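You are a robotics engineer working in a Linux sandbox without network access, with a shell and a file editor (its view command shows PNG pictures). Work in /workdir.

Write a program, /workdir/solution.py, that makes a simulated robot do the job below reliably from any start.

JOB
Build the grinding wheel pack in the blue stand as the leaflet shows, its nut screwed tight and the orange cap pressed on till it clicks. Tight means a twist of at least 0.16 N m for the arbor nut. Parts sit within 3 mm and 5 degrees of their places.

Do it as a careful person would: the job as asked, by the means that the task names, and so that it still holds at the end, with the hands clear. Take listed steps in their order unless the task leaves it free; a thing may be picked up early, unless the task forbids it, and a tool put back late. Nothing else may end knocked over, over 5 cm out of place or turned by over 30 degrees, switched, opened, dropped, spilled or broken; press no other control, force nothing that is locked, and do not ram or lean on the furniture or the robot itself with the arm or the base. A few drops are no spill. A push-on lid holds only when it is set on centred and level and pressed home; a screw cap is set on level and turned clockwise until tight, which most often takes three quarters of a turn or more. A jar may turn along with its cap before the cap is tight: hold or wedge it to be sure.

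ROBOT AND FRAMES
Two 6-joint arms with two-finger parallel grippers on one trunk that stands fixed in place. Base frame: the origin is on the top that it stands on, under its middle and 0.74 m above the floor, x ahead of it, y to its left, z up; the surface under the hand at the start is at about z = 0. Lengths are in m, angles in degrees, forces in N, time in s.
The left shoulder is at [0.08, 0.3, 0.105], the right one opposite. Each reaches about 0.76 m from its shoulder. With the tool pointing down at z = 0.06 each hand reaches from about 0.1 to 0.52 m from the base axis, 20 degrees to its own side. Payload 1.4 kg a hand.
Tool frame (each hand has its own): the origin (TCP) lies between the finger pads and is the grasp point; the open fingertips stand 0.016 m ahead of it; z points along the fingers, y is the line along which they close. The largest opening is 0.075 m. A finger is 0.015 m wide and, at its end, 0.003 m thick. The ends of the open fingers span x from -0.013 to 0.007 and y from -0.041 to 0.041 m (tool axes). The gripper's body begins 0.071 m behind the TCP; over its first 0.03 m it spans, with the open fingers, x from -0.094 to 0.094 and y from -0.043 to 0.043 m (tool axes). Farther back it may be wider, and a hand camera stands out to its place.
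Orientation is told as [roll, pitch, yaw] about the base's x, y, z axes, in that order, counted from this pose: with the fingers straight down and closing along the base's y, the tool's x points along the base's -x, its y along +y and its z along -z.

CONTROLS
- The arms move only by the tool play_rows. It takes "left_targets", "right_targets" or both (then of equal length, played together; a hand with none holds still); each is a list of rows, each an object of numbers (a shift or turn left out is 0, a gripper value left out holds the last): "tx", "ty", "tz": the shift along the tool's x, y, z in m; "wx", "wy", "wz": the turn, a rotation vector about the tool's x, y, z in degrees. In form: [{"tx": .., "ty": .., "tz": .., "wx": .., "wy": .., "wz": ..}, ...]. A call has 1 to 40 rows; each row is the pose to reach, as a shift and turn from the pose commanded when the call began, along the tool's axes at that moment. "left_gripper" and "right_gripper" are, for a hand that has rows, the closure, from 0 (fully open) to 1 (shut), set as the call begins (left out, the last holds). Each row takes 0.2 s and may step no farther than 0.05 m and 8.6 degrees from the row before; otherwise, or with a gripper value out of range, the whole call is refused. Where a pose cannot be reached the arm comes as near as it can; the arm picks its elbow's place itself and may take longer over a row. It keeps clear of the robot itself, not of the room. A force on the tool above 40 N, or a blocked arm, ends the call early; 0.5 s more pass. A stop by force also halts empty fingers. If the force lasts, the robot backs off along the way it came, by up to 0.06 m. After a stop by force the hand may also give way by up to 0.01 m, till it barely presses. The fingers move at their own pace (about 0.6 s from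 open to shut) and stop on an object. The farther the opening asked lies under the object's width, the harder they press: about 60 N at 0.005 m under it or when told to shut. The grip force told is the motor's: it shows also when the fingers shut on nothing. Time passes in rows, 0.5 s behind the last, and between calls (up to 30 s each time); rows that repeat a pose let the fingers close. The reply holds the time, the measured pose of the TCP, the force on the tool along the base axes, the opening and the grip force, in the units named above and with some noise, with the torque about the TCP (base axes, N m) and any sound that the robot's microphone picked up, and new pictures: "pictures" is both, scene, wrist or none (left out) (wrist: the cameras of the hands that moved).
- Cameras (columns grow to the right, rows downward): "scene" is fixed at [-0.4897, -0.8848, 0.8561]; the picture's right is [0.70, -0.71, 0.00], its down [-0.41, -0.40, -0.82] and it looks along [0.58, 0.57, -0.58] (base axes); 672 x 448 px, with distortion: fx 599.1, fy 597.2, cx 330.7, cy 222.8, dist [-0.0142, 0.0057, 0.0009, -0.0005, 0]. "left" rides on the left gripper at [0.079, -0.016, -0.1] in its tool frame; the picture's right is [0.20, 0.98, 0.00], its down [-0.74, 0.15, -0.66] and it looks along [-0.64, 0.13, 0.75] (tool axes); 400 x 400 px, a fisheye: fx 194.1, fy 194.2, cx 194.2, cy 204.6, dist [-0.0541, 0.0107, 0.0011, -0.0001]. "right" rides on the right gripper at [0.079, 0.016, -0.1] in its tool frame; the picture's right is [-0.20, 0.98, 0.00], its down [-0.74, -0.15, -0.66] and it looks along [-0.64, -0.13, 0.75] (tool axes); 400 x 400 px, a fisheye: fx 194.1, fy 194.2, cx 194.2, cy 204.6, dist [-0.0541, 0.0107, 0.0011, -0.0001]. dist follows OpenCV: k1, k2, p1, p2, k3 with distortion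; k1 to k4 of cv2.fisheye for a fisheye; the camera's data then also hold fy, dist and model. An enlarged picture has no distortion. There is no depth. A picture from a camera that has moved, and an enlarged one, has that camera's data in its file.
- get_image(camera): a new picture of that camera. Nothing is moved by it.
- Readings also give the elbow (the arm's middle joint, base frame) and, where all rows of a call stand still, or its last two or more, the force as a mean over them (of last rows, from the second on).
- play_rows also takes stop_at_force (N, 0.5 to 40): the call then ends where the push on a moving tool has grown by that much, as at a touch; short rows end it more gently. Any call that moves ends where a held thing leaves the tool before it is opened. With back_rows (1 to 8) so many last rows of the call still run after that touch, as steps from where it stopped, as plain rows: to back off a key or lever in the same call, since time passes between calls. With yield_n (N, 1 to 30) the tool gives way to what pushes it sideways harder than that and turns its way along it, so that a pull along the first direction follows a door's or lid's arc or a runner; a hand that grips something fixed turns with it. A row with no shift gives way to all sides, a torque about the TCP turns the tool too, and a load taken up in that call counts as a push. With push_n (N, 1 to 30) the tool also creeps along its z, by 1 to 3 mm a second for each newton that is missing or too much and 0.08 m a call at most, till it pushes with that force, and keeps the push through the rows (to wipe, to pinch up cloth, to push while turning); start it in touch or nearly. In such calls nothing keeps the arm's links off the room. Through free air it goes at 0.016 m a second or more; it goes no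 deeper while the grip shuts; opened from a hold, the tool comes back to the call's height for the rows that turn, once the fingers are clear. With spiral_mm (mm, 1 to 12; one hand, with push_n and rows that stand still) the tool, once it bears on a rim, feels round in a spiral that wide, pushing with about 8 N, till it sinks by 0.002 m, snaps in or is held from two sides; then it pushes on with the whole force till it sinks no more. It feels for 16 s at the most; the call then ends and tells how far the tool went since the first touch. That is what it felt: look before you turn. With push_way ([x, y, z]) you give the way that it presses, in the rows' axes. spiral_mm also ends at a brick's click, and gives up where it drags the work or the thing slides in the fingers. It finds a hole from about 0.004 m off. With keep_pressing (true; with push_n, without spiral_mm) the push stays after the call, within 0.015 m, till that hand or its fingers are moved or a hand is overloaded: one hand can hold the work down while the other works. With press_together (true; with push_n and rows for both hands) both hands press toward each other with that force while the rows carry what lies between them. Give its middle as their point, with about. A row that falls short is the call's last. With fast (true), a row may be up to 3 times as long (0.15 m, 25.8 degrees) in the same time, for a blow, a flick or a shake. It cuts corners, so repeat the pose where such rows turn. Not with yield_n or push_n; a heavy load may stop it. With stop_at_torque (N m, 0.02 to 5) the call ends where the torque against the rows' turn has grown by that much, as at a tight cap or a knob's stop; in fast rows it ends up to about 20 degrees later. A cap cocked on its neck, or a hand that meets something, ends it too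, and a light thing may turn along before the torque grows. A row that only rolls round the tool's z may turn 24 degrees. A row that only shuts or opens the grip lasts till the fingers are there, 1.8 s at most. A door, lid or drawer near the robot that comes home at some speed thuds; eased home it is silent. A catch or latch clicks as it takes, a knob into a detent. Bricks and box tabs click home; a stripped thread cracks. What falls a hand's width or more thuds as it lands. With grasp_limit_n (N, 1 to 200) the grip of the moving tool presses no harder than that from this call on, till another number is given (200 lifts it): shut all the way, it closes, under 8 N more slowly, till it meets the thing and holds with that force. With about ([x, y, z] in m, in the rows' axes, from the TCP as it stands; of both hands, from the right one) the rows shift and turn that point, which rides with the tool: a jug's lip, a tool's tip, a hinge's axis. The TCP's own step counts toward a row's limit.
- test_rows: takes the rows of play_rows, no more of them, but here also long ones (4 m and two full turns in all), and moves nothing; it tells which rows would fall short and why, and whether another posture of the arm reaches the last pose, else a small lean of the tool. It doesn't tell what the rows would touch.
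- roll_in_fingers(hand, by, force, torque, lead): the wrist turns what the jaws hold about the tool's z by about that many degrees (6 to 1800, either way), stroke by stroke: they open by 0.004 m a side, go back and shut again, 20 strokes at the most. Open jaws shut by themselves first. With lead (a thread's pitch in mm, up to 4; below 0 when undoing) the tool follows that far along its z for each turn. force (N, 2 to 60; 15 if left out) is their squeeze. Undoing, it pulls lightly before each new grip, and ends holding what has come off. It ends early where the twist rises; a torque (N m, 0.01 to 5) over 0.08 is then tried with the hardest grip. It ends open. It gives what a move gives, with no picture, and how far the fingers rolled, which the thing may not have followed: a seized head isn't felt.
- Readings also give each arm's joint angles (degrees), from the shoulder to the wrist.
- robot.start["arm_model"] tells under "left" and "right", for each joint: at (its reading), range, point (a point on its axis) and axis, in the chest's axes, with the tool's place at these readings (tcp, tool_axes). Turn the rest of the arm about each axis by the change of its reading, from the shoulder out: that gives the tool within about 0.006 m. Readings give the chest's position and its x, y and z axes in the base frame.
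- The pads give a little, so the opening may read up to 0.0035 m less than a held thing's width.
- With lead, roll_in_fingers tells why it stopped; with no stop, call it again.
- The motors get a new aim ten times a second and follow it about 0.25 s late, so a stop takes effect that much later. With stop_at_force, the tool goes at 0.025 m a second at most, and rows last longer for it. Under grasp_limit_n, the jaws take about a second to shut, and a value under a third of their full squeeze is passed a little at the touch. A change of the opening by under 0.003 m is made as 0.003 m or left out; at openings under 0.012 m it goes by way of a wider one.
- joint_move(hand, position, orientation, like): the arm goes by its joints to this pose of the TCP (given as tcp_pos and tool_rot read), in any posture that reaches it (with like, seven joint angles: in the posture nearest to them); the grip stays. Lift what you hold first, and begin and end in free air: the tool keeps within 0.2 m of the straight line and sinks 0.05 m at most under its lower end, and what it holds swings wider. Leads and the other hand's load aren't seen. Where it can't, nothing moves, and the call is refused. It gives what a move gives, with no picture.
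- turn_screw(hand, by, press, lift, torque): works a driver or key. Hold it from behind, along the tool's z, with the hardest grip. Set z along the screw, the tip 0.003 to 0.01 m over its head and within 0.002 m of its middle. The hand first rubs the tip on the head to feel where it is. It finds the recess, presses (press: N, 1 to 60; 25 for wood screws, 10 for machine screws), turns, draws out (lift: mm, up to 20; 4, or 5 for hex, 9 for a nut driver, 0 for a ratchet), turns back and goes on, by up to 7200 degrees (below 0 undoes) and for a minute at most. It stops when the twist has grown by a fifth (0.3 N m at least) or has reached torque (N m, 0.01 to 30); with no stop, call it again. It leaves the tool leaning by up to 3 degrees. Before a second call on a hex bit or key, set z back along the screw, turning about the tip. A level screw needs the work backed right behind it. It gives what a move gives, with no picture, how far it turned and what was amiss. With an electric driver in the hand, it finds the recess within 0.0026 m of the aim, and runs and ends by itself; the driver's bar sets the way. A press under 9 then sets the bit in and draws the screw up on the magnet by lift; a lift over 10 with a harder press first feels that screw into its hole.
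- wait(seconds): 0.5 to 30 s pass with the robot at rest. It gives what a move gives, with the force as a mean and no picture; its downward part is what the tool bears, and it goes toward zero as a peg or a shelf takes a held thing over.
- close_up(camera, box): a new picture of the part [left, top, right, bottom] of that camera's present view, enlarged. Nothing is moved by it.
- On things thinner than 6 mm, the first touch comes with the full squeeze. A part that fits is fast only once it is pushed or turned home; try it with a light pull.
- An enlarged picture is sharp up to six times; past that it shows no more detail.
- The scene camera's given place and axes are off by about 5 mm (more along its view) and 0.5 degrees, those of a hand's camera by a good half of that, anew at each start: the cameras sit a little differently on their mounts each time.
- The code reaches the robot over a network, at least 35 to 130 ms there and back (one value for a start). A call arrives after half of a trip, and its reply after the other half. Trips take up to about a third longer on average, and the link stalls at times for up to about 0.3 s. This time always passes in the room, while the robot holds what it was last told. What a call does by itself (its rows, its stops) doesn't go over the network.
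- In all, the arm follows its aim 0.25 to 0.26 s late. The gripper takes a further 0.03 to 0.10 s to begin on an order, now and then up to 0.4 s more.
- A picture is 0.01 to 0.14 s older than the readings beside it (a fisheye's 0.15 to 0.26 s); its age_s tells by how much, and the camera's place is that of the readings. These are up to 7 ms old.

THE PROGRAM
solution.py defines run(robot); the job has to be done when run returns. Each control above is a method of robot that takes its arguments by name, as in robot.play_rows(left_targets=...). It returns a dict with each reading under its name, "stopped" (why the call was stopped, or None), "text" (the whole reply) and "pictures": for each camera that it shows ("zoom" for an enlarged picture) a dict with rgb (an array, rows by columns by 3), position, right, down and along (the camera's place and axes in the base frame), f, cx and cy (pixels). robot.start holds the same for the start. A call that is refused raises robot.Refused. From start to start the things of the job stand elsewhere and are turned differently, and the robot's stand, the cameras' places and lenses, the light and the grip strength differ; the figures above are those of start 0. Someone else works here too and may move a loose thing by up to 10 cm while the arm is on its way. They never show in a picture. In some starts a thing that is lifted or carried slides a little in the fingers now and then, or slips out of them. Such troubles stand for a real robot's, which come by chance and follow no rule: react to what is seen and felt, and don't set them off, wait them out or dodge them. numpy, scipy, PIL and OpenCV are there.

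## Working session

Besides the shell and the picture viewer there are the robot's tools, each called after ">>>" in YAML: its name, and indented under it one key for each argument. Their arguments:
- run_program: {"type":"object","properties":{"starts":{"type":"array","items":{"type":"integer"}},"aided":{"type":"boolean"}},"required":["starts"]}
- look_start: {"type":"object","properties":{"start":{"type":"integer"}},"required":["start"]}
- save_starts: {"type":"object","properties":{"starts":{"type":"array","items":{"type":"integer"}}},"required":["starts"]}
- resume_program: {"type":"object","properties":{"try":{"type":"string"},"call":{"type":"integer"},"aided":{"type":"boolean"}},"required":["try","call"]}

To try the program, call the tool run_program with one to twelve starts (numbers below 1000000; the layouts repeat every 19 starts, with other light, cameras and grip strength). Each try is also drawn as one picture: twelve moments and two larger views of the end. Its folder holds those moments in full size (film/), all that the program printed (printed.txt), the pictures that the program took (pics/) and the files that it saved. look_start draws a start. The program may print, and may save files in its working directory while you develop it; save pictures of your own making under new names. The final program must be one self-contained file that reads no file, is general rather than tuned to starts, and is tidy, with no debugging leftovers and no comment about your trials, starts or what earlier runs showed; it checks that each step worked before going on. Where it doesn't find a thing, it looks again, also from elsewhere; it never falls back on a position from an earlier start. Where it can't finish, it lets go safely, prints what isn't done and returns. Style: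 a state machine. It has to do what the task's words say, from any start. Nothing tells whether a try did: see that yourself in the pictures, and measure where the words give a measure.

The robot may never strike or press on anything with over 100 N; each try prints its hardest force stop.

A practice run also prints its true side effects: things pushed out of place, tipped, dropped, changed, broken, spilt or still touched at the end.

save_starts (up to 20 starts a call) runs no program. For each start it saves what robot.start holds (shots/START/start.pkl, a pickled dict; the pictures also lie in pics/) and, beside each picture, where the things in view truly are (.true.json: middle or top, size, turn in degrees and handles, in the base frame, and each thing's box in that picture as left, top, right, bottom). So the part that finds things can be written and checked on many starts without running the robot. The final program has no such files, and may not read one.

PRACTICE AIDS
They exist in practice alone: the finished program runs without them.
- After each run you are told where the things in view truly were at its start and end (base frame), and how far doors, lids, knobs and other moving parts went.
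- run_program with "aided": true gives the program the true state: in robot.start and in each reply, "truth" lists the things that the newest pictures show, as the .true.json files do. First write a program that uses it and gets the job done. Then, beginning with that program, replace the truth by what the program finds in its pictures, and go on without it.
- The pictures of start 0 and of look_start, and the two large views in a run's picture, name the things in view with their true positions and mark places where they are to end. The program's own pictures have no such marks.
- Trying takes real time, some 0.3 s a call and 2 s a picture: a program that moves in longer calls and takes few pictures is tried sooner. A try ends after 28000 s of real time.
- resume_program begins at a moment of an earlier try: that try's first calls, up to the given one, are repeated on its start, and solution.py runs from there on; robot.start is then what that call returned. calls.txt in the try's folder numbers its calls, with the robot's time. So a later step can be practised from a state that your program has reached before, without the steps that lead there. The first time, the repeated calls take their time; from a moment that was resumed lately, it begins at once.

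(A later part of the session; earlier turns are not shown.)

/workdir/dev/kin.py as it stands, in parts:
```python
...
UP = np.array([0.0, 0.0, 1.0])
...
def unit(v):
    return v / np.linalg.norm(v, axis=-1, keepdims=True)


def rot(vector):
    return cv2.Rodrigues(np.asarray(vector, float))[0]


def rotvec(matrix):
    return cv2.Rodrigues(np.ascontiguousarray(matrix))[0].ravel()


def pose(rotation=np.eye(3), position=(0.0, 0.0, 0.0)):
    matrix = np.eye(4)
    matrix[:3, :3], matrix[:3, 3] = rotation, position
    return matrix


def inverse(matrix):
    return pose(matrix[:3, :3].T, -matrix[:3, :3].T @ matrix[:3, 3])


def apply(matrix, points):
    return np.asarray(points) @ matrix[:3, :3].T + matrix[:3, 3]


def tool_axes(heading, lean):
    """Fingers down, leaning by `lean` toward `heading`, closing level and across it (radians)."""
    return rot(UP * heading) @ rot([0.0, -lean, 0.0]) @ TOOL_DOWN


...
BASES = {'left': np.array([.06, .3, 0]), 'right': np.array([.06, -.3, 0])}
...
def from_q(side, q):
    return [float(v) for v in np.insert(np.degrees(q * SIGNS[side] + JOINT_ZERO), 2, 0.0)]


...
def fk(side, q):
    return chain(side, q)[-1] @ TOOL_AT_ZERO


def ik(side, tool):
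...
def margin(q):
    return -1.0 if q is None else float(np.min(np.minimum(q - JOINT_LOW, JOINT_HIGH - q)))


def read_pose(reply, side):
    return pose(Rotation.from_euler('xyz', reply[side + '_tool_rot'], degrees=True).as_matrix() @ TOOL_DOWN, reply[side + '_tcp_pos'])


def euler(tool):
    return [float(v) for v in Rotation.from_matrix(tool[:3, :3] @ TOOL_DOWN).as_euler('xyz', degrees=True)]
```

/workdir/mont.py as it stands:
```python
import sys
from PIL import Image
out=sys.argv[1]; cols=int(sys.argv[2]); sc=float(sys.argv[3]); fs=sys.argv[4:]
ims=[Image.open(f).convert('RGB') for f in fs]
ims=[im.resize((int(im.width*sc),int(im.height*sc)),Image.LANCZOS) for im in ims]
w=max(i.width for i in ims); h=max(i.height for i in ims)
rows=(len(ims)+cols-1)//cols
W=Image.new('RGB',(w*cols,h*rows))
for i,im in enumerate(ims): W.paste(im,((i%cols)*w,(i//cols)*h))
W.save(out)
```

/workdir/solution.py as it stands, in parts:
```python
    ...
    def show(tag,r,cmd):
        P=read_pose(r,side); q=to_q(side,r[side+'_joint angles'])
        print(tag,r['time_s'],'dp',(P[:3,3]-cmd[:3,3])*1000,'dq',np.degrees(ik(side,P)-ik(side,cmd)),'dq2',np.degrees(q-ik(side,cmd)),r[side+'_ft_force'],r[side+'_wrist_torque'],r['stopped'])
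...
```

```bash
cd /workdir; cut -c1-260 runs/004_start1/printed.txt
```

```text
time_s: 1.6
left_tcp_pos: [0.4004, 0.2921, 0.1157]
left_tool_rot: [-1.0, -0.3, 0.3]
left_ft_force: [-0.1, -0.7, -0.2]
left_wrist_torque: [-0.01, -0.02, -0.04]
left_finger_gap: 0.0751
left_gripper_force: 0.0
left_joint angles: [0.7, 24.9, 0.0, 76.3, 78.6, 89.0, 1.0]
left_elbow: [0.1911, 0.298, 0.3449]
right_tcp_pos: [0.4128, -0.2924, 0.1986]
right_tool_rot: [0.8, -16.4, -0.1]
right_ft_force: [0.3, -1.1, -2.7]
right_wrist_torque: [0.07, 0.04, 0.0]
right_finger_gap: 0.0751
right_gripper_force: 0.0
right_joint angles: [0.9, 15.1, 0.0, 69.8, 78.8, 89.5, 1.0]
right_elbow: [0.1489, -0.2991, 0.36]
right joints allow a turn about the tool's z of: [120.0, -120.0]
chest position: [-0.0001, 0.0001, 0.1049]
chest axes: [[1.0, 0.0, 0.0], [0.0, 1.0, 0.0], [0.0, 0.0, 1.0]]
dict_keys(['stopped', 'text', 'time_s', 'left_tcp_pos', 'left_tool_rot', 'left_ft_force', 'left_wrist_torque', 'left_finger_gap', 'left_gripper_force', 'left_joint angles', 'left_elbow', 'right_tcp_pos', 'right_tool_rot', 'right_ft_force', 'right_wrist_torque'
lift 1.6 dp [ -5.9   0.2 -14.1] dq [-0.37  1.2   1.38  1.01 -0.95 -0.23] dq2 [-0.34  1.26  1.33  1.11 -0.92 -0.16] [0.3, -1.1, -2.7] [0.07, 0.04, 0.0] None
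time_s: 3.0
left_tcp_pos: [0.4004, 0.2922, 0.1157]
left_tool_rot: [-1.0, -0.3, 0.3]
left_ft_force: [-0.7, 0.7, -0.3]
left_wrist_torque: [0.01, -0.04, 0.03]
left_finger_gap: 0.0751
left_gripper_force: 0.0
left_joint angles: [0.7, 24.9, 0.0, 76.3, 78.6, 89.0, 1.0]
left_elbow: [0.1911, 0.298, 0.3449]
right_tcp_pos: [0.2765, -0.0306, 0.1967]
right_tool_rot: [1.2, -32.9, 49.0]
right_ft_force: [4.3, 4.2, 3.8]
right_wrist_torque: [0.0, 0.13, 0.0]
right_finger_gap: 0.0751
right_gripper_force: 0.1
right_joint angles: [50.9, -3.2, 0.0, 94.7, 55.5, 89.9, 1.6]
right_elbow: [0.0629, -0.2961, 0.369]
chest position: [-0.0001, 0.0001, 0.1049]
chest axes: [[1.0, 0.0, 0.0], [0.0, 1.0, 0.0], [0.0, 0.0, 1.0]]
jm 3.0 dp [-3.5 -0.6 -3.3] dq [-0.06  1.18 -1.15  2.05 -0.72  0.81] dq2 [-0.1   1.13 -1.07  1.93 -0.67  0.78] [4.3, 4.2, 3.8] [0.0, 0.13, 0.0] None
wait 4.5 dp [-1.7  2.  -2.7] dq [ 0.04  1.15 -0.95  1.09 -0.6   0.79] dq2 [ 0.1   1.13 -0.97  1.13 -0.57  0.78] [2.9, 3.6, 3.5] [0.0, 0.11, -0.02] None
wait 6.1 dp [-1.8  1.9 -2.8] dq [ 0.04  1.11 -0.9   1.07 -0.6   0.8 ] dq2 [ 0.1   1.13 -0.97  1.13 -0.57  0.78] [1.9, 3.4, 3.0] [-0.01, 0.11, 0.0] None
wait 7.7 dp [-1.8  1.9 -2.9] dq [ 0.04  1.11 -0.87  1.04 -0.6   0.8 ] dq2 [ 0.1   1.13 -0.87  1.03 -0.57  0.78] [2.4, 3.2, 3.2] [-0.01, 0.16, 0.02] None
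time_s: 7.7
left_tcp_pos: [0.4004, 0.2921, 0.1157]
left_tool_rot: [-1.0, -0.3, 0.3]
left_ft_force: [-0.5, -1.3, 0.5]
left_mean force: [-0.05, 0.01, 0.08]
left_wrist_torque: [0.02, -0.03, 0.03]
left_finger_gap: 0.0751
left_gripper_force: 0.1
left_joint angles: [0.7, 24.9, 0.0, 76.3, 78.6, 89.0, 1.0]
left_elbow: [0.1911, 0.298, 0.3449]
right_tcp_pos: [0.2782, -0.0281, 0.1971]
right_tool_rot: [1.1, -33.7, 49.1]
right_ft_force: [2.4, 3.2, 3.2]
right_mean force: [2.78, 3.31, 3.28]
right_wrist_torque: [-0.01, 0.16, 0.02]
right_finger_gap: 0.0751
right_gripper_force: 0.0
right_joint angles: [51.1, -3.2, 0.0, 94.9, 54.6, 90.0, 1.6]
right_elbow: [0.0629, -0.2961, 0.369]
chest position: [-0.0001, 0.0001, 0.1049]
chest axes: [[1.0, 0.0, 0.0], [0.0, 1.0, 0.0], [0.0, 0.0, 1.0]]
step0 +1 8.5 dp [-3.2  1.4 -2.8] dq [ 0.23  0.84 -0.65  1.09 -0.44  0.87] dq2 [ 0.21  0.86 -0.62  1.06 -0.4   0.94] [2.8, 3.6, 2.3] [-0.04, 0.12, -0.04] None
step0 +1 9.2 dp [-4.6  0.9 -3.1] dq [ 0.42  0.56 -0.32  1.05 -0.28  0.94] dq2 [ 0.41  0.59 -0.36  1.08 -0.22  0.88] [0.5, 3.0, 1.3] [-0.06, 0.14, -0.02] None
step0 +1 10.0 dp [-6.2  0.7 -3.2] dq [ 0.7   0.31 -0.06  1.05 -0.09  0.91] dq2 [ 0.72  0.31 -0.11  1.1  -0.15  0.93] [0.5, 1.7, 1.0] [-0.01, 0.08, -0.06] None
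step0 +1 10.8 dp [-7.  -0.2 -3.2] dq [0.76 0.04 0.18 1.07 0.05 0.96] dq2 [0.72 0.04 0.25 1.02 0.02 0.88] [-1.1, 0.4, 0.0] [-0.03, 0.09, -0.05] None
step0 +1 11.6 dp [-7.5 -1.1 -3.2] dq [ 0.77 -0.18  0.39  1.08  0.16  0.97] dq2 [ 0.71 -0.24  0.51  1.03  0.19  0.92] [-2.1, 0.4, -1.0] [-0.04, 0.12, -0.04] None
step0 +1 12.4 dp [-7.8 -2.7 -3.3] dq [ 0.72 -0.49  0.71  1.08  0.34  0.93] dq2 [ 0.71 -0.52  0.78  1.04  0.36  0.96] [-2.4, -0.7, -2.6] [-0.08, 0.07, -0.04] None
step0 -1 13.2 dp [-5.8 -2.6 -3.1] dq [ 0.44 -0.28  0.5   0.98  0.18  0.7 ] dq2 [ 0.41 -0.24  0.41  1.03  0.19  0.72] [-1.3, -1.4, -1.0] [-0.03, 0.08, -0.01] None
step0 -1 13.9 dp [-4.  -2.5 -3. ] dq [ 0.19 -0.    0.22  0.99  0.03  0.49] dq2 [0.22 0.04 0.15 1.02 0.02 0.48] [-0.5, -0.1, 0.6] [-0.07, 0.12, -0.04] None
step0 -1 14.7 dp [-2.7 -1.6 -3. ] dq [ 0.09  0.32 -0.09  0.96 -0.08  0.33] dq2 [ 0.12  0.31 -0.11  1.   -0.15  0.23] [1.7, 1.1, 0.4] [-0.08, 0.09, 0.01] None
step0 -1 15.5 dp [-1.2 -1.2 -2.9] dq [-0.11  0.6  -0.37  0.97 -0.25  0.08] dq2 [-0.09  0.59 -0.36  0.98 -0.22  0.08] [1.4, 2.1, 2.3] [-0.03, 0.08, 0.04] None
step0 -1 16.3 dp [ 0.4 -1.3 -3. ] dq [-0.36  0.8  -0.53  0.93 -0.4  -0.13] dq2 [-0.39  0.86 -0.62  0.96 -0.4  -0.16] [3.6, 2.1, 3.2] [-0.06, 0.1, 0.06] None
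step0 -1 17.1 dp [ 1.7 -0.6 -2.7] dq [-0.51  1.1  -0.88  0.97 -0.6  -0.42] dq2 [-0.5   1.13 -0.87  0.93 -0.57 -0.42] [3.9, 2.6, 2.7] [-0.09, 0.08, 0.06] None
step0 -1 17.9 dp [ 2.1  0.6 -2.6] dq [-0.41  1.36 -1.14  0.97 -0.56 -0.49] dq2 [-0.41  1.3  -1.11  0.91 -0.65 -0.57] [4.4, 3.1, 3.9] [-0.02, 0.07, 0.09] None
step0 -1 18.8 dp [ 1.9  1.  -2.9] dq [-0.36  1.47 -1.2   1.02 -0.6  -0.53] dq2 [-0.32  1.46 -1.15  0.98 -0.63 -0.53] [4.8, 3.5, 4.5] [-0.05, 0.12, 0.09] None
step0 -1 19.5 dp [ 1.7  0.8 -3.6] dq [-0.36  1.37 -0.94  0.86 -0.6  -0.53] dq2 [-0.33  1.42 -0.99  0.95 -0.61 -0.58] [4.0, 4.4, 2.9] [-0.04, 0.09, 0.12] None
step0 -1 20.3 dp [ 2.3  0.5 -3.3] dq [-0.44  1.41 -1.04  0.92 -0.55 -0.59] dq2 [-0.45  1.39 -1.02  0.92 -0.59 -0.64] [4.2, 2.2, 4.4] [-0.04, 0.09, 0.07] None
step0 -1 21.1 dp [ 2.1  0.7 -3.1] dq [-0.39  1.34 -0.97  0.82 -0.53 -0.55] dq2 [-0.47  1.44 -1.06  0.88 -0.57 -0.61] [5.3, 4.0, 3.8] [-0.03, 0.08, 0.08] None
step0 -1 21.9 dp [ 1.9  0.3 -2.7] dq [-0.42  1.26 -0.99  0.91 -0.55 -0.56] dq2 [-0.49  1.2  -0.88  0.85 -0.66 -0.57] [3.1, 2.7, 3.9] [-0.02, 0.07, 0.07] None
step0 +1 22.7 dp [ 0.1  0.1 -2.9] dq [-0.15  0.98 -0.7   0.9  -0.4  -0.34] dq2 [-0.17  0.94 -0.66  0.88 -0.47 -0.31] [2.6, 2.4, 2.7] [-0.05, 0.05, 0.05] None
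step0 +1 23.4 dp [-1.4 -0.3 -3. ] dq [ 0.06  0.72 -0.44  0.91 -0.22 -0.09] dq2 [ 0.05  0.69 -0.42  0.92 -0.29 -0.14] [1.7, 3.3, 1.6] [-0.03, 0.08, 0.02] None
step0 +1 24.2 dp [-2.6 -0.9 -3.2] dq [ 0.2   0.45 -0.15  0.9  -0.08  0.1 ] dq2 [ 0.17  0.42 -0.19  0.85 -0.11  0.12] [1.2, 2.2, 0.8] [-0.05, 0.05, 0.07] None
step0 +1 25.0 dp [-4.4 -1.1 -3.3] dq [0.48 0.18 0.12 0.91 0.14 0.42] dq2 [0.48 0.16 0.15 0.88 0.07 0.37] [0.6, 1.1, 1.1] [-0.04, 0.05, 0.07] None
step0 +1 25.8 dp [-6.  -1.4 -3.5] dq [ 0.69 -0.1   0.42  0.89  0.26  0.59] dq2 [ 0.69 -0.1   0.39  0.91  0.25  0.63] [-1.0, 0.1, -0.6] [-0.02, 0.06, -0.01] None
step0 +1 26.6 dp [-6.4 -2.3 -3.3] dq [ 0.64 -0.3   0.55  0.95  0.3   0.79] dq2 [ 0.7  -0.27  0.63  0.93  0.33  0.78] [-2.6, -0.7, -1.7] [-0.01, 0.07, -0.02] None
step1 +1 27.4 dp [-6.3 -4.3 -3.3] dq [ 0.43 -0.62  0.85  0.97  0.28  0.62] dq2 [ 0.46 -0.61  0.84  0.96  0.29  0.58] [-2.8, -2.1, -3.3] [-0.07, 0.06, -0.02] None
step1 +1 28.1 dp [-6.5 -5.9 -3.3] dq [ 0.27 -0.91  1.12  0.99  0.19  0.49] dq2 [ 0.21 -0.94  1.16  0.98  0.15  0.48] [-4.0, -3.1, -3.1] [-0.07, 0.11, -0.03] None
step1 +1 28.9 dp [-6.5 -7.1 -4.3] dq [ 0.1  -0.98  1.34  1.03  0.03  0.27] dq2 [ 0.07 -0.98  1.37  1.    0.01  0.28] [-2.2, -4.7, -4.4] [-0.03, 0.08, 0.0] None
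step1 +1 29.7 dp [-6.1 -7.3 -3.9] dq [-0.   -1.03  1.35  0.98 -0.08  0.11] dq2 [ 0.03 -1.02  1.39  1.01 -0.13  0.08] [-2.8, -5.0, -3.6] [-0.07, 0.05, 0.03] None
step1 +1 30.5 dp [-5.7 -8.5 -4.8] dq [-0.21 -1.04  1.49  1.04 -0.21 -0.06] dq2 [-0.21 -0.96  1.51  1.02 -0.27 -0.11] [-3.1, -4.5, -4.4] [-0.05, 0.08, 0.02] None
step1 +1 31.3 dp [-4.5 -8.8 -5.2] dq [-0.42 -0.95  1.51  0.93 -0.33 -0.23] dq2 [-0.45 -0.9   1.44  0.93 -0.4  -0.3 ] [-2.4, -4.9, -4.9] [-0.03, 0.07, 0.1] None
step1 -1 32.1 dp [-4.5 -6.7 -5. ] dq [-0.2  -0.59  1.12  0.96 -0.26 -0.13] dq2 [-0.21 -0.56  1.11  0.92 -0.27 -0.11] [-1.4, -2.8, -3.0] [-0.04, 0.07, 0.04] None
step1 -1 32.8 dp [-4.5 -4.8 -4.9] dq [ 0.03 -0.26  0.78  0.97 -0.13  0.05] dq2 [ 0.03 -0.32  0.79  0.91 -0.13  0.08] [-1.2, -2.1, -2.7] [-0.07, 0.06, 0.04] None
step1 -1 33.6 dp [-4.  -3.2 -4.8] dq [0.16 0.08 0.44 0.98 0.01 0.25] dq2 [0.17 0.02 0.47 1.   0.01 0.28] [0.6, -1.5, -0.7] [-0.06, 0.06, -0.04] None
step1 -1 34.4 dp [-3.7 -1.8 -4.7] dq [0.31 0.36 0.15 0.99 0.15 0.44] dq2 [0.31 0.36 0.16 0.98 0.15 0.48] [0.2, 0.1, -0.2] [-0.03, 0.08, 0.04] None
step1 -1 35.2 dp [-3.3 -0.2 -4.7] dq [ 0.46  0.59 -0.02  0.84  0.3   0.65] dq2 [ 0.46  0.69 -0.16  0.96  0.29  0.58] [0.7, 1.2, 0.6] [-0.06, 0.1, 0.0] None
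step1 -1 36.0 dp [-2.8  1.7 -4.6] dq [ 0.62  0.98 -0.41  0.83  0.39  0.78] dq2 [ 0.6   1.03 -0.47  0.93  0.33  0.78] [1.5, 3.1, 1.7] [-0.05, 0.06, -0.06] None
step1 -1 36.8 dp [-2.3  3.2 -4.6] dq [ 0.74  1.3  -0.69  0.81  0.46  0.87] dq2 [ 0.75  1.26 -0.77  0.91  0.47  0.89] [2.0, 4.1, 2.7] [-0.04, 0.06, -0.03] None
step1 -1 37.5 dp [-0.7  3.1 -3. ] dq [ 0.6   1.38 -1.06  0.89  0.59  0.76] dq2 [ 0.61  1.29 -0.97  0.88  0.62  0.8 ] [2.7, 5.7, 2.9] [-0.06, 0.03, -0.09] None
step1 -1 38.3 dp [-1.2  3.  -2.8] dq [ 0.73  1.21 -0.9   0.8   0.77  0.86] dq2 [ 0.76  1.22 -0.97  0.85  0.77  0.91] [2.0, 5.4, 3.5] [-0.08, 0.03, -0.08] None
step1 -1 39.1 dp [-0.4  3.1 -2.3] dq [ 0.71  1.27 -1.02  0.76  0.92  0.92] dq2 [ 0.62  1.25 -1.06  0.82  0.91  0.82] [2.5, 4.8, 3.2] [-0.09, 0.04, -0.07] None
step1 -1 39.9 dp [ 0.5  2.3 -2.7] dq [ 0.57  1.33 -1.01  0.79  0.99  0.72] dq2 [ 0.59  1.27 -0.95  0.78  0.96  0.73] [1.7, 5.5, 4.5] [-0.04, 0.03, -0.09] None
step1 -1 40.7 dp [ 1.1  2.4 -1.9] dq [ 0.5   1.27 -1.06  0.69  0.96  0.66] dq2 [ 0.45  1.3  -1.14  0.74  1.02  0.65] [1.3, 4.7, 4.1] [-0.06, 0.04, -0.1] None
step1 +1 41.5 dp [ 1.   0.6 -2. ] dq [ 0.28  0.96 -0.77  0.7   0.83  0.48] dq2 [ 0.29  1.07 -0.85  0.78  0.76  0.43] [2.3, 3.5, 2.5] [-0.06, 0.0, -0.07] None
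step1 +1 42.2 dp [ 0.6 -1.  -1.7] dq [ 0.11  0.66 -0.57  0.81  0.67  0.26] dq2 [ 0.12  0.75 -0.56  0.82  0.71  0.22] [1.2, 2.3, 1.7] [-0.08, 0.02, -0.06] None
step1 +1 43.0 dp [ 0.1 -2.5 -1.8] dq [-0.03  0.34 -0.26  0.82  0.54  0.06] dq2 [-0.04  0.42 -0.27  0.85  0.57  0.11] [0.4, 1.7, 1.4] [-0.05, -0.03, -0.03] None
step1 +1 43.8 dp [ 0.  -4.1 -2.2] dq [-0.22  0.14 -0.02  0.88  0.43 -0.09] dq2 [-0.19  0.09  0.03  0.78  0.42 -0.1 ] [-0.5, -0.1, 0.6] [-0.08, 0.0, 0.03] None
step1 +1 44.6 dp [ 0.  -5.9 -2.3] dq [-0.45 -0.16  0.28  0.89  0.3  -0.28] dq2 [-0.45 -0.24  0.33  0.81  0.27 -0.31] [-0.6, -0.6, 0.0] [-0.09, 0.03, 0.02] None
step1 +1 45.4 dp [-0.7 -7.4 -2.1] dq [-0.56 -0.5   0.54  0.96  0.11 -0.54] dq2 [-0.5  -0.57  0.63  0.83  0.13 -0.52] [-0.7, -3.7, -1.6] [-0.12, 0.05, 0.04] None
step2 +1 46.1 dp [-0.7 -7.3 -4. ] dq [-0.55 -0.67  1.18  0.39  0.12 -0.53] dq2 [-0.5  -0.57  1.19  0.38  0.13 -0.52] [-1.6, -4.7, -4.2] [-0.03, 0.02, 0.02] None
step2 +1 46.9 dp [ 0.  -6.2 -3.4] dq [-0.52 -0.73  1.26 -0.03  0.14 -0.5 ] dq2 [-0.5  -0.67  1.25 -0.08  0.13 -0.52] [-1.7, -4.7, -4.8] [-0.03, -0.03, 0.0] None
step2 +1 47.7 dp [ 0.5 -5.7 -3.6] dq [-0.53 -0.87  1.56 -0.49  0.14 -0.51] dq2 [-0.5  -0.77  1.51 -0.44  0.13 -0.52] [-2.5, -3.8, -5.3] [0.03, -0.09, -0.01] None
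step2 +1 48.5 dp [ 2.1 -3.6 -1. ] dq [-0.51 -0.82  1.2  -0.88  0.16 -0.5 ] dq2 [-0.5  -0.77  1.17 -0.9   0.13 -0.52] [-1.9, -3.9, -5.5] [0.05, -0.08, 0.04] None
step2 +1 49.3 dp [ 2.3 -3.1 -1. ] dq [-0.47 -0.81  1.23 -1.02  0.17 -0.47] dq2 [-0.5  -0.78  1.24 -1.06  0.13 -0.52] [-1.9, -4.4, -4.8] [0.02, -0.11, 0.05] None
step2 +1 50.1 dp [ 2.4 -3.  -0.8] dq [-0.48 -0.77  1.15 -0.98  0.17 -0.47] dq2 [-0.5  -0.8   1.22 -1.03  0.13 -0.52] [-2.2, -4.9, -5.5] [0.1, -0.08, 0.05] None
step2 -1 50.9 dp [ 2.1 -3.1  1.2] dq [-0.46 -0.71  0.63 -0.52  0.12 -0.55] dq2 [-0.5  -0.68  0.64 -0.46  0.13 -0.52] [-1.7, -3.6, -3.0] [0.03, -0.06, 0.01] None
step2 -1 51.6 dp [ 2.1 -3.1  3.3] dq [-0.46 -0.6   0.03 -0.03  0.12 -0.55] dq2 [-0.4  -0.57  0.07 -0.    0.13 -0.52] [0.2, -2.0, -0.3] [-0.01, -0.02, 0.07] None
step2 -1 52.4 dp [ 2.  -3.   5.2] dq [-0.44 -0.5  -0.51  0.4   0.14 -0.52] dq2 [-0.4  -0.47 -0.49  0.36  0.13 -0.52] [0.1, -1.0, 1.2] [-0.09, -0.01, 0.05] None
step2 -1 53.2 dp [ 1.9 -3.   7.1] dq [-0.42 -0.41 -1.03  0.84  0.15 -0.51] dq2 [-0.4  -0.37 -1.05  0.82  0.13 -0.52] [2.4, 0.0, 2.8] [-0.05, 0.0, 0.03] None
step2 -1 54.0 dp [ 1.4 -3.5  7.2] dq [-0.41 -0.29 -1.29  1.28  0.15 -0.5 ] dq2 [-0.4  -0.27 -1.21  1.28  0.13 -0.52] [1.7, 0.3, 2.9] [-0.09, 0.01, 0.03] None
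step2 -1 54.8 dp [ 0.9 -3.7  6. ] dq [-0.36 -0.19 -1.22  1.41  0.18 -0.46] dq2 [-0.4  -0.17 -1.17  1.33  0.13 -0.52] [1.9, 0.7, 3.6] [-0.06, 0.03, 0.01] None
step2 -1 55.5 dp [ 0.9 -3.9  4.9] dq [-0.38 -0.11 -1.12  1.43  0.16 -0.48] dq2 [-0.4  -0.08 -1.11  1.39  0.13 -0.42] [2.3, 1.5, 3.4] [-0.1, 0.06, 0.03] None
step2 -1 56.3 dp [ 1.  -3.5  5.4] dq [-0.35 -0.01 -1.32  1.54  0.18 -0.45] dq2 [-0.3  -0.09 -1.26  1.45  0.13 -0.42] [2.6, 1.6, 3.4] [-0.09, 0.03, 0.0] None
step2 -1 57.1 dp [ 1.2 -2.9  5.1] dq [-0.3   0.09 -1.35  1.46  0.21 -0.41] dq2 [-0.3  -0.01 -1.3   1.4   0.13 -0.42] [1.3, 1.1, 3.3] [-0.11, 0.04, 0.02] None
step2 -1 57.9 dp [ 1.5 -2.6  4.6] dq [-0.31  0.15 -1.28  1.33  0.21 -0.42] dq2 [-0.3   0.07 -1.24  1.36  0.13 -0.42] [2.4, 1.8, 3.9] [-0.13, 0.02, 0.05] None
step2 -1 58.7 dp [ 1.1 -3.1  3.9] dq [-0.31  0.15 -1.2   1.45  0.2  -0.42] dq2 [-0.3   0.15 -1.17  1.41  0.13 -0.42] [1.9, 2.0, 3.8] [-0.06, 0.04, 0.04] None
step2 -1 59.5 dp [ 1.4 -2.4  4.6] dq [-0.27  0.24 -1.4   1.46  0.23 -0.38] dq2 [-0.3   0.23 -1.4   1.47  0.13 -0.42] [2.6, 1.7, 2.6] [-0.07, 0.03, 0.01] None
step2 +1 60.2 dp [ 1.6 -2.2  2.7] dq [-0.28  0.14 -0.83  0.89  0.23 -0.39] dq2 [-0.3   0.15 -0.87  0.91  0.13 -0.42] [1.5, 1.4, 2.6] [-0.08, 0.0, -0.01] None
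step2 +1 61.0 dp [ 1.5 -2.2  0.7] dq [-0.26  0.05 -0.29  0.44  0.23 -0.38] dq2 [-0.3   0.07 -0.34  0.46  0.13 -0.42] [1.9, -0.1, 1.3] [-0.06, 0.01, 0.03] None
step2 +1 61.8 dp [ 1.5 -2.2 -1.3] dq [-0.26  0.06  0.13  0.12  0.23 -0.38] dq2 [-0.3  -0.01  0.2   0.    0.13 -0.42] [0.5, 0.4, -0.6] [-0.05, 0.0, 0.02] None
step2 +1 62.6 dp [ 1.6 -2.2 -3.2] dq [-0.28 -0.01  0.63 -0.32  0.22 -0.39] dq2 [-0.3  -0.09  0.74 -0.35  0.13 -0.42] [-0.8, -1.7, -2.1] [0.04, -0.05, 0.03] None
step2 +1 63.4 dp [ 1.5 -2.1 -5.1] dq [-0.27 -0.18  1.27 -0.89  0.17 -0.46] dq2 [-0.3  -0.08  1.19 -0.81  0.13 -0.42] [-2.2, -2.6, -4.0] [-0.01, -0.06, 0.02] None
step2 +1 64.2 dp [ 2.  -1.9 -5.1] dq [-0.32 -0.18  1.31 -1.03  0.14 -0.51] dq2 [-0.3  -0.17  1.33 -1.07  0.13 -0.42] [-1.9, -3.8, -5.2] [0.08, -0.08, 0.03] None
big0 +1 65.2 dp [-1.6 -1.9 -1.6] dq [ 0.48 -0.95  1.48 -0.9   1.42  1.06] dq2 [ 0.46 -0.96  1.49 -0.91  1.37  1.12] [-4.7, -3.4, -4.8] [0.03, -0.06, -0.14] None
big0 -1 66.2 dp [5.1 6.3 0.9] dq [-0.43  1.23 -1.1  -0.73 -1.22 -1.17] dq2 [-0.4   1.23 -1.17 -0.67 -1.17 -1.22] [3.9, 2.5, 2.3] [0.12, 0.0, 0.11] None
big0 -1 67.3 dp [5.2 7.9 2.2] dq [-0.46  1.39 -1.37 -0.84 -1.15 -1.09] dq2 [-0.52  1.34 -1.31 -0.87 -1.22 -1.13] [3.7, 3.7, 3.8] [0.04, -0.04, 0.08] None
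big0 +1 68.5 dp [-3.  -4.1 -4.1] dq [ 0.44 -0.88  1.59 -0.27  1.24  0.94] dq2 [ 0.5  -0.87  1.53 -0.17  1.23  0.98] [-5.0, -3.3, -4.8] [-0.02, -0.03, -0.08] None
big1 +1 69.5 dp [-2.6 -3.7 -2.4] dq [-0.33 -0.87  1.36 -0.25 -1.02 -1.  ] dq2 [-0.29 -0.95  1.42 -0.3  -1.05 -1.  ] [-2.4, -6.2, -4.5] [0.04, 0.04, 0.1] None
big1 -1 70.5 dp [3.2 4.5 0.5] dq [ 0.51  1.05 -1.01 -0.2   1.26  1.07] dq2 [ 0.5   1.03 -0.97 -0.17  1.23  1.08] [1.1, 4.8, 3.8] [0.03, -0.02, -0.06] None
big1 -1 71.7 dp [5.5 6.8 2.2] dq [ 0.72  1.17 -1.11 -0.93  1.42  1.11] dq2 [ 0.68  1.16 -1.09 -0.95  1.33  1.05] [2.3, 4.7, 3.5] [0.02, -0.09, -0.07] None
big1 +1 72.7 dp [-2.7 -3.9 -3.9] dq [-0.43 -0.74  1.37 -0.14 -1.06 -1.09] dq2 [-0.5  -0.77  1.43 -0.17 -1.07 -1.12] [-2.1, -5.2, -5.5] [0.03, 0.02, 0.12] None
big2 +1 73.8 dp [2.3 0.2 2.3] dq [-0.58 -1.03  1.14 -1.71 -0.86 -0.8 ] dq2 [-0.6  -1.09  1.21 -1.73 -0.87 -0.82] [-2.5, -5.0, -4.9] [0.09, -0.01, 0.08] None
big2 -1 75.0 dp [-1.  -2.7 -5.4] dq [-0.45  1.37 -0.96  1.99 -0.79 -0.69] dq2 [-0.4   1.43 -0.97  2.03 -0.77 -0.62] [4.3, 3.7, 4.5] [-0.05, 0.11, 0.1] None
big2 -1 76.2 dp [-1.4 -1.4 -5.2] dq [-0.22  1.59 -1.2   2.   -0.67 -0.5 ] dq2 [-0.3   1.51 -1.12  1.91 -0.67 -0.52] [3.4, 3.9, 2.6] [-0.03, 0.08, 0.05] None
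big2 +1 77.4 dp [ 2.8  2.6 -7.1] dq [-0.41  0.41  1.31 -1.82 -0.87 -0.67] dq2 [-0.4   0.33  1.33 -1.77 -0.77 -0.62] [-0.1, -2.4, -4.5] [0.09, -0.04, 0.1] None
rot0 +1 78.4 dp [-2.2  1.2 -6.3] dq [-0.5  -0.31  1.53 -1.19 -2.25 -1.19] dq2 [-0.52 -0.36  1.59 -1.23 -2.23 -1.18] [-1.4, -3.8, -4.0] [0.09, -0.02, 0.11] None
rot0 -1 79.3 dp [ 1.7 -2.2 -8. ] dq [ 0.4   0.39  1.13 -0.55  2.07  1.17] dq2 [ 0.4   0.33  1.13 -0.57  2.03  1.18] [-1.1, 0.3, -2.2] [0.01, -0.05, -0.1] None
rot0 -1 80.4 dp [ 0.2 -0.6 -6.2] dq [ 0.65 -0.29  1.53 -1.21  1.86  1.06] dq2 [ 0.65 -0.25  1.54 -1.12  1.83  1.02] [-4.0, -1.3, -4.3] [0.03, -0.11, -0.06] None
rot0 +1 81.4 dp [-2.5  1.6 -6.8] dq [-0.37  0.36  0.93 -0.48 -2.08 -1.12] dq2 [-0.4   0.33  0.93 -0.47 -2.07 -1.12] [0.8, -1.3, -2.6] [0.06, 0.02, 0.11] None
rot1 +1 82.4 dp [ 3.   3.2 -0.2] dq [-0.37 -0.85  1.47 -2.47 -0.92 -0.88] dq2 [-0.31 -0.82  1.52 -2.54 -0.89 -0.82] [-1.5, -5.3, -5.2] [0.07, -0.03, 0.06] None
rot1 -1 83.4 dp [-3.  -3.8 -3.3] dq [-0.36  1.01 -1.11  2.5  -0.83 -0.45] dq2 [-0.4   1.03 -1.07  2.53 -0.87 -0.42] [2.8, 4.7, 4.4] [-0.05, 0.09, 0.06] None
rot1 -1 84.4 dp [-3.  -3.5 -4.9] dq [-0.31  0.99 -0.99  2.54 -0.75 -0.2 ] dq2 [-0.3   0.96 -0.96  2.54 -0.77 -0.28] [3.3, 2.3, 3.2] [-0.07, 0.1, 0.08] None
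rot1 +1 85.3 dp [2.5 2.4 1.1] dq [-0.29 -1.12  1.67 -2.65 -0.56 -0.41] dq2 [-0.3  -1.17  1.73 -2.67 -0.57 -0.42] [-2.6, -4.4, -4.7] [0.09, -0.07, 0.09] None
rot2 +1 86.3 dp [-2.4  0.  -1.5] dq [ 0.54 -0.91  1.41 -1.11  0.14 -1.38] dq2 [ 0.48 -0.94  1.42 -1.09  0.08 -1.45] [-3.4, -3.2, -5.2] [0.03, -0.09, 0.03] None
rot2 -1 87.3 dp [-0.8 -1.2 -1.6] dq [-0.52 -0.88  1.4  -1.06 -0.66  1.44] dq2 [-0.5  -0.87  1.43 -1.07 -0.67  1.38] [-2.3, -5.1, -4.7] [0.14, 0.02, 0.01] None
rot2 -1 88.3 dp [-1.9 -0.4 -1.4] dq [-0.41 -0.82  1.24 -0.94 -0.88  1.56] dq2 [-0.38 -0.8   1.19 -0.91 -0.82  1.51] [-2.4, -3.9, -3.0] [0.1, 0.04, -0.02] None
rot2 +1 89.3 dp [-3.2  0.5 -1.7] dq [ 0.64 -0.89  1.42 -1.04 -0.02 -1.44] dq2 [ 0.7  -0.87  1.33 -0.97  0.03 -1.42] [-4.3, -2.7, -4.0] [0.08, -0.05, 0.07] None
pic 90.1 dp [-3.6  0.9 -1.6] dq [ 0.67 -0.86  1.37 -1.01  0.08 -0.6 ] dq2 [ 0.7  -0.87  1.33 -0.97  0.03 -0.62] [-3.4, -1.9, -3.8] [0.04, -0.06, 0.07] None
time_s: 90.1
left_tcp_pos: [0.4004, 0.2923, 0.1157]
left_tool_rot: [-1.0, -0.3, 0.3]
left_ft_force: [-0.3, -0.9, 0.7]
left_mean force: [-0.2, -0.18, 0.21]
left_wrist_torque: [0.04, -0.05, -0.03]
left_finger_gap: 0.0751
left_gripper_force: 0.1
left_joint angles: [0.7, 24.9, 0.0, 76.3, 78.6, 89.0, 1.0]
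left_elbow: [0.1911, 0.298, 0.3449]
right_tcp_pos: [0.2764, -0.0291, 0.1984]
right_tool_rot: [-0.5, -35.5, 51.4]
right_ft_force: [-3.4, -1.9, -3.8]
right_mean force: [-3.5, -2.98, -4.3]
right_wrist_torque: [0.04, -0.06, 0.07]
right_finger_gap: 0.0751
right_gripper_force: 0.0
right_joint angles: [51.7, -5.2, 0.0, 97.1, 52.6, 90.6, 0.2]
right_elbow: [0.058, -0.303, 0.368]
right joints allow a turn about the tool's z of: [120.0, -120.0]
chest position: [-0.0001, 0.0001, 0.1049]
chest axes: [[1.0, 0.0, 0.0], [0.0, 1.0, 0.0], [0.0, 0.0, 1.0]]
{'position': array([ 0.19, -0.11,  0.23]), 'right': array([-0.66,  0.74,  0.11]), 'down': array([0.25, 0.08, 0.96]), 'along': array([ 0.71,  0.66, -0.24]), 'f': 93.2, 'cx': 199.8, 'cy': 199.8, 'age_s': 0.235, 'rgb': (400, 400, 3)}
{'position': array([ 0.19, -0.11,  0.23]), 'right': array([-0.66,  0.74,  0.11]), 'down': array([0.25, 0.08, 0.96]), 'along': array([ 0.71,  0.66, -0.24]), 'f': 1139.1, 'cx': 207.4, 'cy': 271.2, 'age_s': 0.248, 'rgb': (400, 400, 3)}
{'position': array([ 0.19, -0.11,  0.23]), 'right': array([-0.66,  0.74,  0.11]), 'down': array([0.25, 0.08, 0.96]), 'along': array([ 0.71,  0.66, -0.24]), 'f': 93.2, 'cx': 199.8, 'cy': 199.8, 'age_s': 0.227, 'rgb': (400, 400, 3)}
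{'position': array([ 0.19, -0.11,  0.23]), 'right': array([-0.66,  0.74,  0.11]), 'down': array([0.25, 0.08, 0.96]), 'along': array([ 0.71,  0.66, -0.24]), 'f': 93.2, 'cx': 199.8, 'cy': 199.8, 'age_s': 0.24, 'rgb': (400, 400, 3)}
{'position': array([ 0.19, -0.11,  0.23]), 'right': array([-0.66,  0.74,  0.11]), 'down': array([0.25, 0.08, 0.96]), 'along': array([ 0.71,  0.66, -0.24]), 'f': 299.8, 'cx': 184.9, 'cy': 309.5, 'age_s': 0.23, 'rgb': (400, 400, 3)}
1.54 times; it has an f, cx and cy of its own dict_keys(['stopped', 'text', '1.54 times; it has an f, cx and cy of its own', 'truth', 'pictures'])
{'position': array([ 0.19, -0.11,  0.23]), 'right': array([-0.66,  0.74,  0.11]), 'down': array([0.25, 0.08, 0.96]), 'along': array([ 0.71,  0.66, -0.24]), 'f': 194.1, 'cx': 194.2, 'cy': 204.6, 'fy': 194.2, 'dist': array([-0.05,  0.01,  0.  , -0.  ]), 'model':
{'stopped': None, 'text': 'right hand would fall short: row 1 (row 1: joint 4 at its end (1 is at the shoulder); short by 0.142 m and 0.0 degrees; no clear posture reaches the last pose from here; it does with the tool turned by [23.0, -19.0, 0.0] degrees abou
```

```bash
cd /workdir; ls runs/004_start1/pics | grep png | tr '\n' ' '; python3 mont.py /tmp/a.png 3 1 $(ls runs/004_start1/pics/*.png | grep -v 000_ | grep -v scene | head -3) $(ls runs/004_start1/pics/*scene.png | tail -1)
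```

```text
000_left.png 000_right.png 000_scene.png 118_right.png 118_scene.png 119_zoom.png 120_zoom.png 121_zoom.png 122_zoom.png 123_zoom.png 124_right.png 
```

View /tmp/a.png

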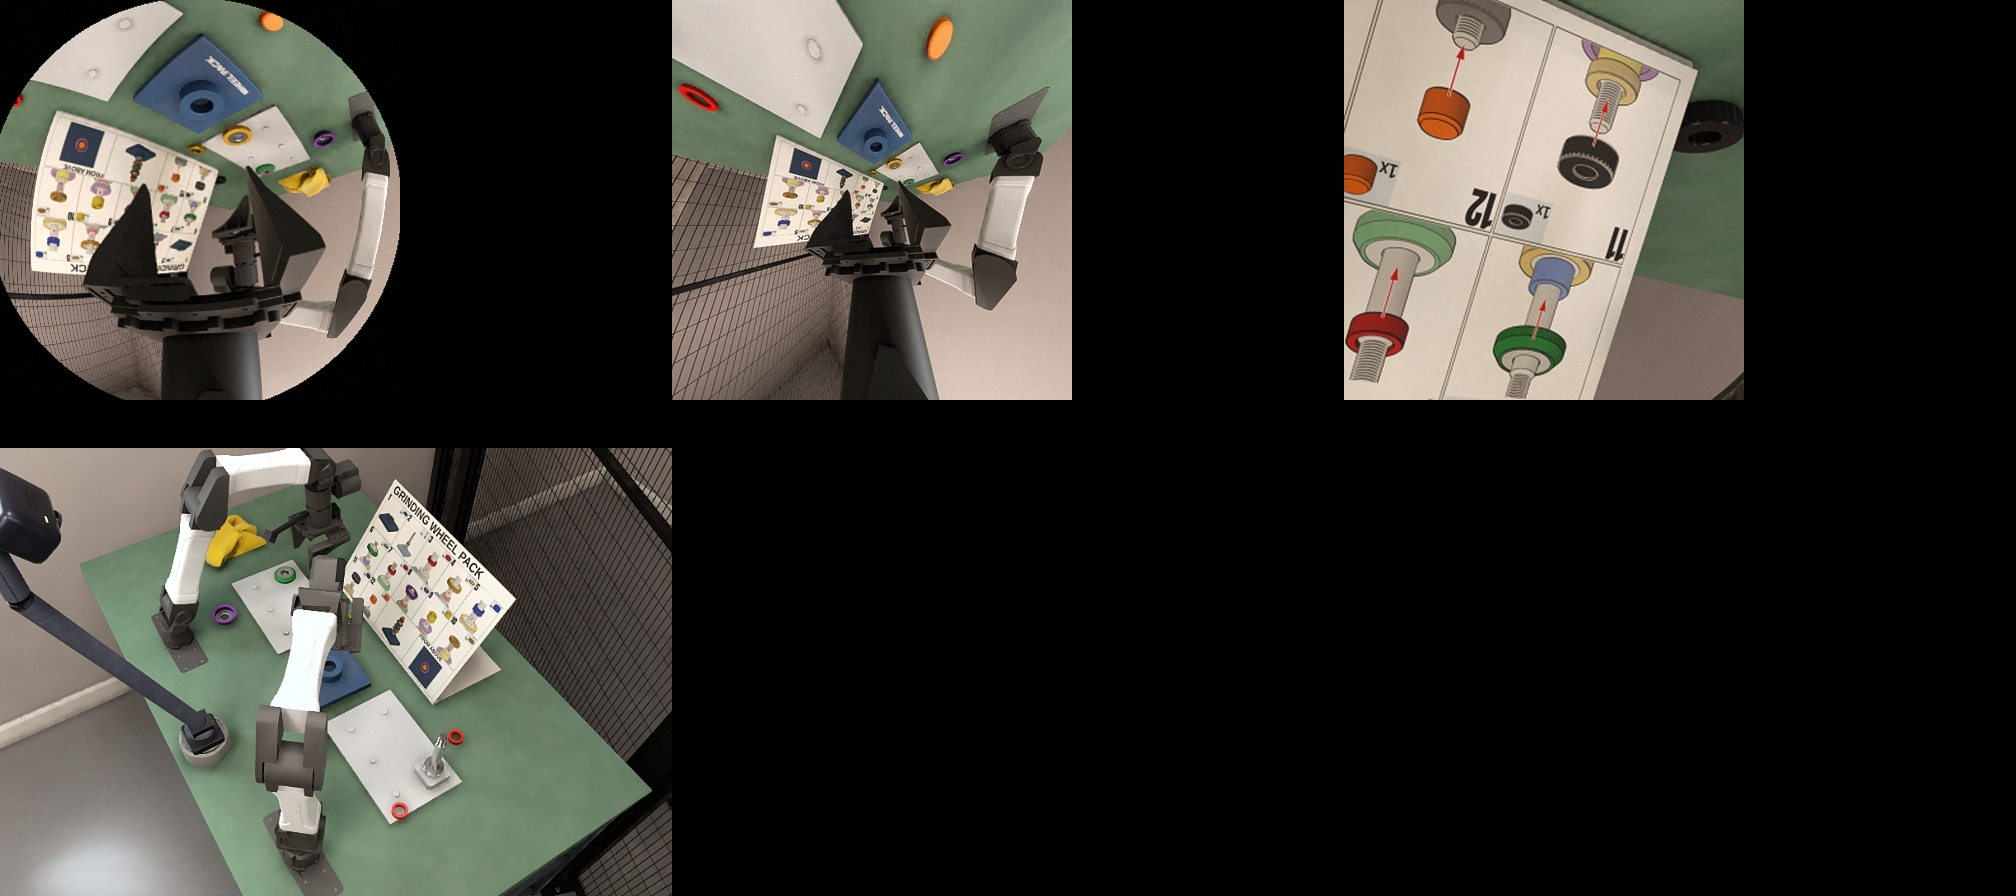

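```bash
cd /workdir/dev && cat > cam.py <<'EOF'


class View:
    """A picture with its lens; `frame` is the camera's pose in the base frame."""

    def __init__(self, picture):
        self.rgb = np.ascontiguousarray(picture['rgb'], np.uint8)
        self.size = np.array(self.rgb.shape[1::-1])
        self.focal = np.array([picture['f'], picture.get('fy', picture['f'])])
        self.centre = np.array([picture['cx'], picture['cy']])
        self.model, self.dist = picture.get('model'), picture.get('dist')
        left, _, right = np.linalg.svd(np.array([picture['right'], picture['down'], picture['along']]).T)
        self.told = pose(left @ right, picture['position'])
        self.frame = self.told

    def _bend(self, angle):
        return angle * np.polyval([*self.dist[::-1], 1.0], angle ** 2)

    def _distort(self, flat):
        k1, k2, p1, p2, k3 = self.dist
        x, y = flat[..., 0], flat[..., 1]
        r2 = x * x + y * y
        gain = 1 + r2 * (k1 + r2 * (k2 + r2 * k3))
        return np.stack([x * gain + 2 * p1 * x * y + p2 * (r2 + 2 * x * x),
                         y * gain + 2 * p2 * x * y + p1 * (r2 + 2 * y * y)], -1)

    def pixels(self, points):
        """Where points, given in the camera's axes, show."""
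        points = np.asarray(points, float)
        if self.model == 'fisheye':
            radius = np.linalg.norm(points[..., :2], axis=-1, keepdims=True) + 1e-12
            flat = points[..., :2] / radius * self._bend(np.arctan2(radius, points[..., 2:]))
        else:
            flat = points[..., :2] / np.maximum(points[..., 2:], 1e-3)
            if self.model == 'radial':
                flat = self._distort(np.clip(flat, -2, 2))
        return flat * self.focal + self.centre

    def rays(self, pixels):
        """Unit lines of sight, in the camera's axes."""
        seen = (np.asarray(pixels, float) - self.centre) / self.focal
        if self.model == 'fisheye':
            radius = np.linalg.norm(seen, axis=-1, keepdims=True) + 1e-12
            angle = radius.copy()
            for _ in range(6):
                angle += radius - self._bend(angle)
            return np.concatenate([seen / radius * np.sin(angle), np.cos(angle)], -1)
        flat = seen.copy()
        for _ in range(4 if self.model == 'radial' else 0):
            flat += seen - self._distort(flat)
        return unit(np.concatenate([flat, np.ones_like(flat[..., :1])], -1))

    def zoom_box(self, points):
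        """The smallest box whose enlargement shows these points (camera axes)."""
        flat = points[:, :2] / np.maximum(points[:, 2:], 1e-3)
        low, high = flat.min(0), flat.max(0)
        corners = np.array([[x, y, 1.0] for x in (low[0], high[0]) for y in (low[1], high[1])])
        at = self.pixels(corners)
        box = np.array([at[:2, 0].max(), at[::2, 1].max(), at[2:, 0].min(), at[1::2, 1].min()])
        return [int(v) for v in np.clip(np.round(box), 0, np.tile(self.size, 2))]
EOF
cat > exp2.py <<'EOF'
import pickle, time
np.set_printoptions(precision=2, suppress=True, linewidth=200)
def rows_for(cmd, poses):
    out=[]
    for P in poses:
        D=inverse(cmd)@P
        w=np.degrees(rotvec(D[:3,:3]))
        out.append(dict(zip(('tx','ty','tz','wx','wy','wz'),[float(v) for v in (*D[:3,3],*w)])))
    return out
def line(A,B,step=.02,ang=6):
    w=rotvec(A[:3,:3].T@B[:3,:3]); d=B[:3,3]-A[:3,3]
    n=max(1,int(np.ceil(max(np.linalg.norm(d)/step,np.degrees(np.linalg.norm(w))/ang))))
    return [pose(A[:3,:3]@rot(w*k/n),A[:3,3]+d*k/n) for k in range(1,n+1)]
def jline(side,qa,qb):
    for n in range(2,40):
        P=[fk(side,qa+(qb-qa)*k/n) for k in range(n+1)]
        if all(np.linalg.norm(a[:3,3]-b[:3,3])<.04 and np.linalg.norm(rotvec(a[:3,:3].T@b[:3,:3]))<np.radians(8) for a,b in zip(P,P[1:])): break
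    return P[1:]
def run(robot):
    log=[]
    truth=robot.start['truth']
    st=[t for t in truth if t['name']=='arbor stand'][0]
    S=pose(rot(UP*np.radians(st['yaw']+90)),[*st['centre'][:2],0])
    corners=apply(S,[[x,y,z] for x in (-.08,.08) for y in (-.08,.08) for z in (0,.03)])
    cmd={}
    def play(side,poses,**kw):
        r=robot.play_rows(**{side+'_targets':rows_for(cmd[side],poses)},**kw); cmd[side]=poses[-1]; return r
    park={}
    for side,s in (('left',1),('right',-1)):
        cmd[side]=read_pose(robot.start,side)
        play(side,line(cmd[side],pose(tool_axes(0,np.radians(20)),cmd[side][:3,3]+[0.0,0,.11])))
        cmd[side]=park[side]=pose(tool_axes(0,np.radians(25)),[.27,s*.3,.24])
        r=robot.joint_move(hand=side,position=list(cmd[side][:3,3]),orientation=euler(cmd[side]),like=from_q(side,ik(side,cmd[side])))
    rng=np.random.default_rng(1)
    for side in ('right','left'):
        v0=View(robot.start['pictures'][side]); mount=inverse(read_pose(robot.start,side))@v0.told
        n=0
        while n<36:
            p=S[:3,3]+[rng.uniform(-.14,.08),rng.uniform(-.15,.15),rng.uniform(.1,.25)]
            d=p-BASES[side]
            T=pose(tool_axes(np.arctan2(d[1],d[0])+rng.uniform(-1.1,1.1)*(n%2),rng.uniform(0,1))@rot(UP*rng.uniform(-.6,.6)*(n%4==3)),p)
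            q=ik(side,T)
            if margin(q)<.06: continue
            pc=apply(inverse(T@mount),corners)
            uv=v0.pixels(pc)
            if uv[:,1].max()>185 or unit(pc)[:,2].min()<np.cos(np.radians(57)) or (T@mount)[2,3]<.1: continue
            P=jline(side,ik(side,cmd[side]),q)
            if min(x[2,3] for x in P)<.09: continue
            if max(apply(x,[[-.044,0,-.17],[-.044,.09,-.08],[-.044,-.09,-.08]])[:,0].max() for x in P)>.45: continue
            r=play(side,P+[P[-1]]*3)
            if r['stopped']: print(r['stopped']); break
            n+=1
            z=robot.close_up(camera=side,box=v0.zoom_box(apply(inverse(read_pose(r,side)@mount),corners)))
            r.pop('truth',None)
            log.append(dict(side=side,cmd=T,reply=r,pic=z['pictures']['zoom'],truth=truth))
        play(side,jline(side,ik(side,cmd[side]),ik(side,park[side])))
    pickle.dump(log,open('log.pkl','wb'))
EOF
cat kin.py cam.py exp2.py > ../solution.py
```

```text
(no output)
```

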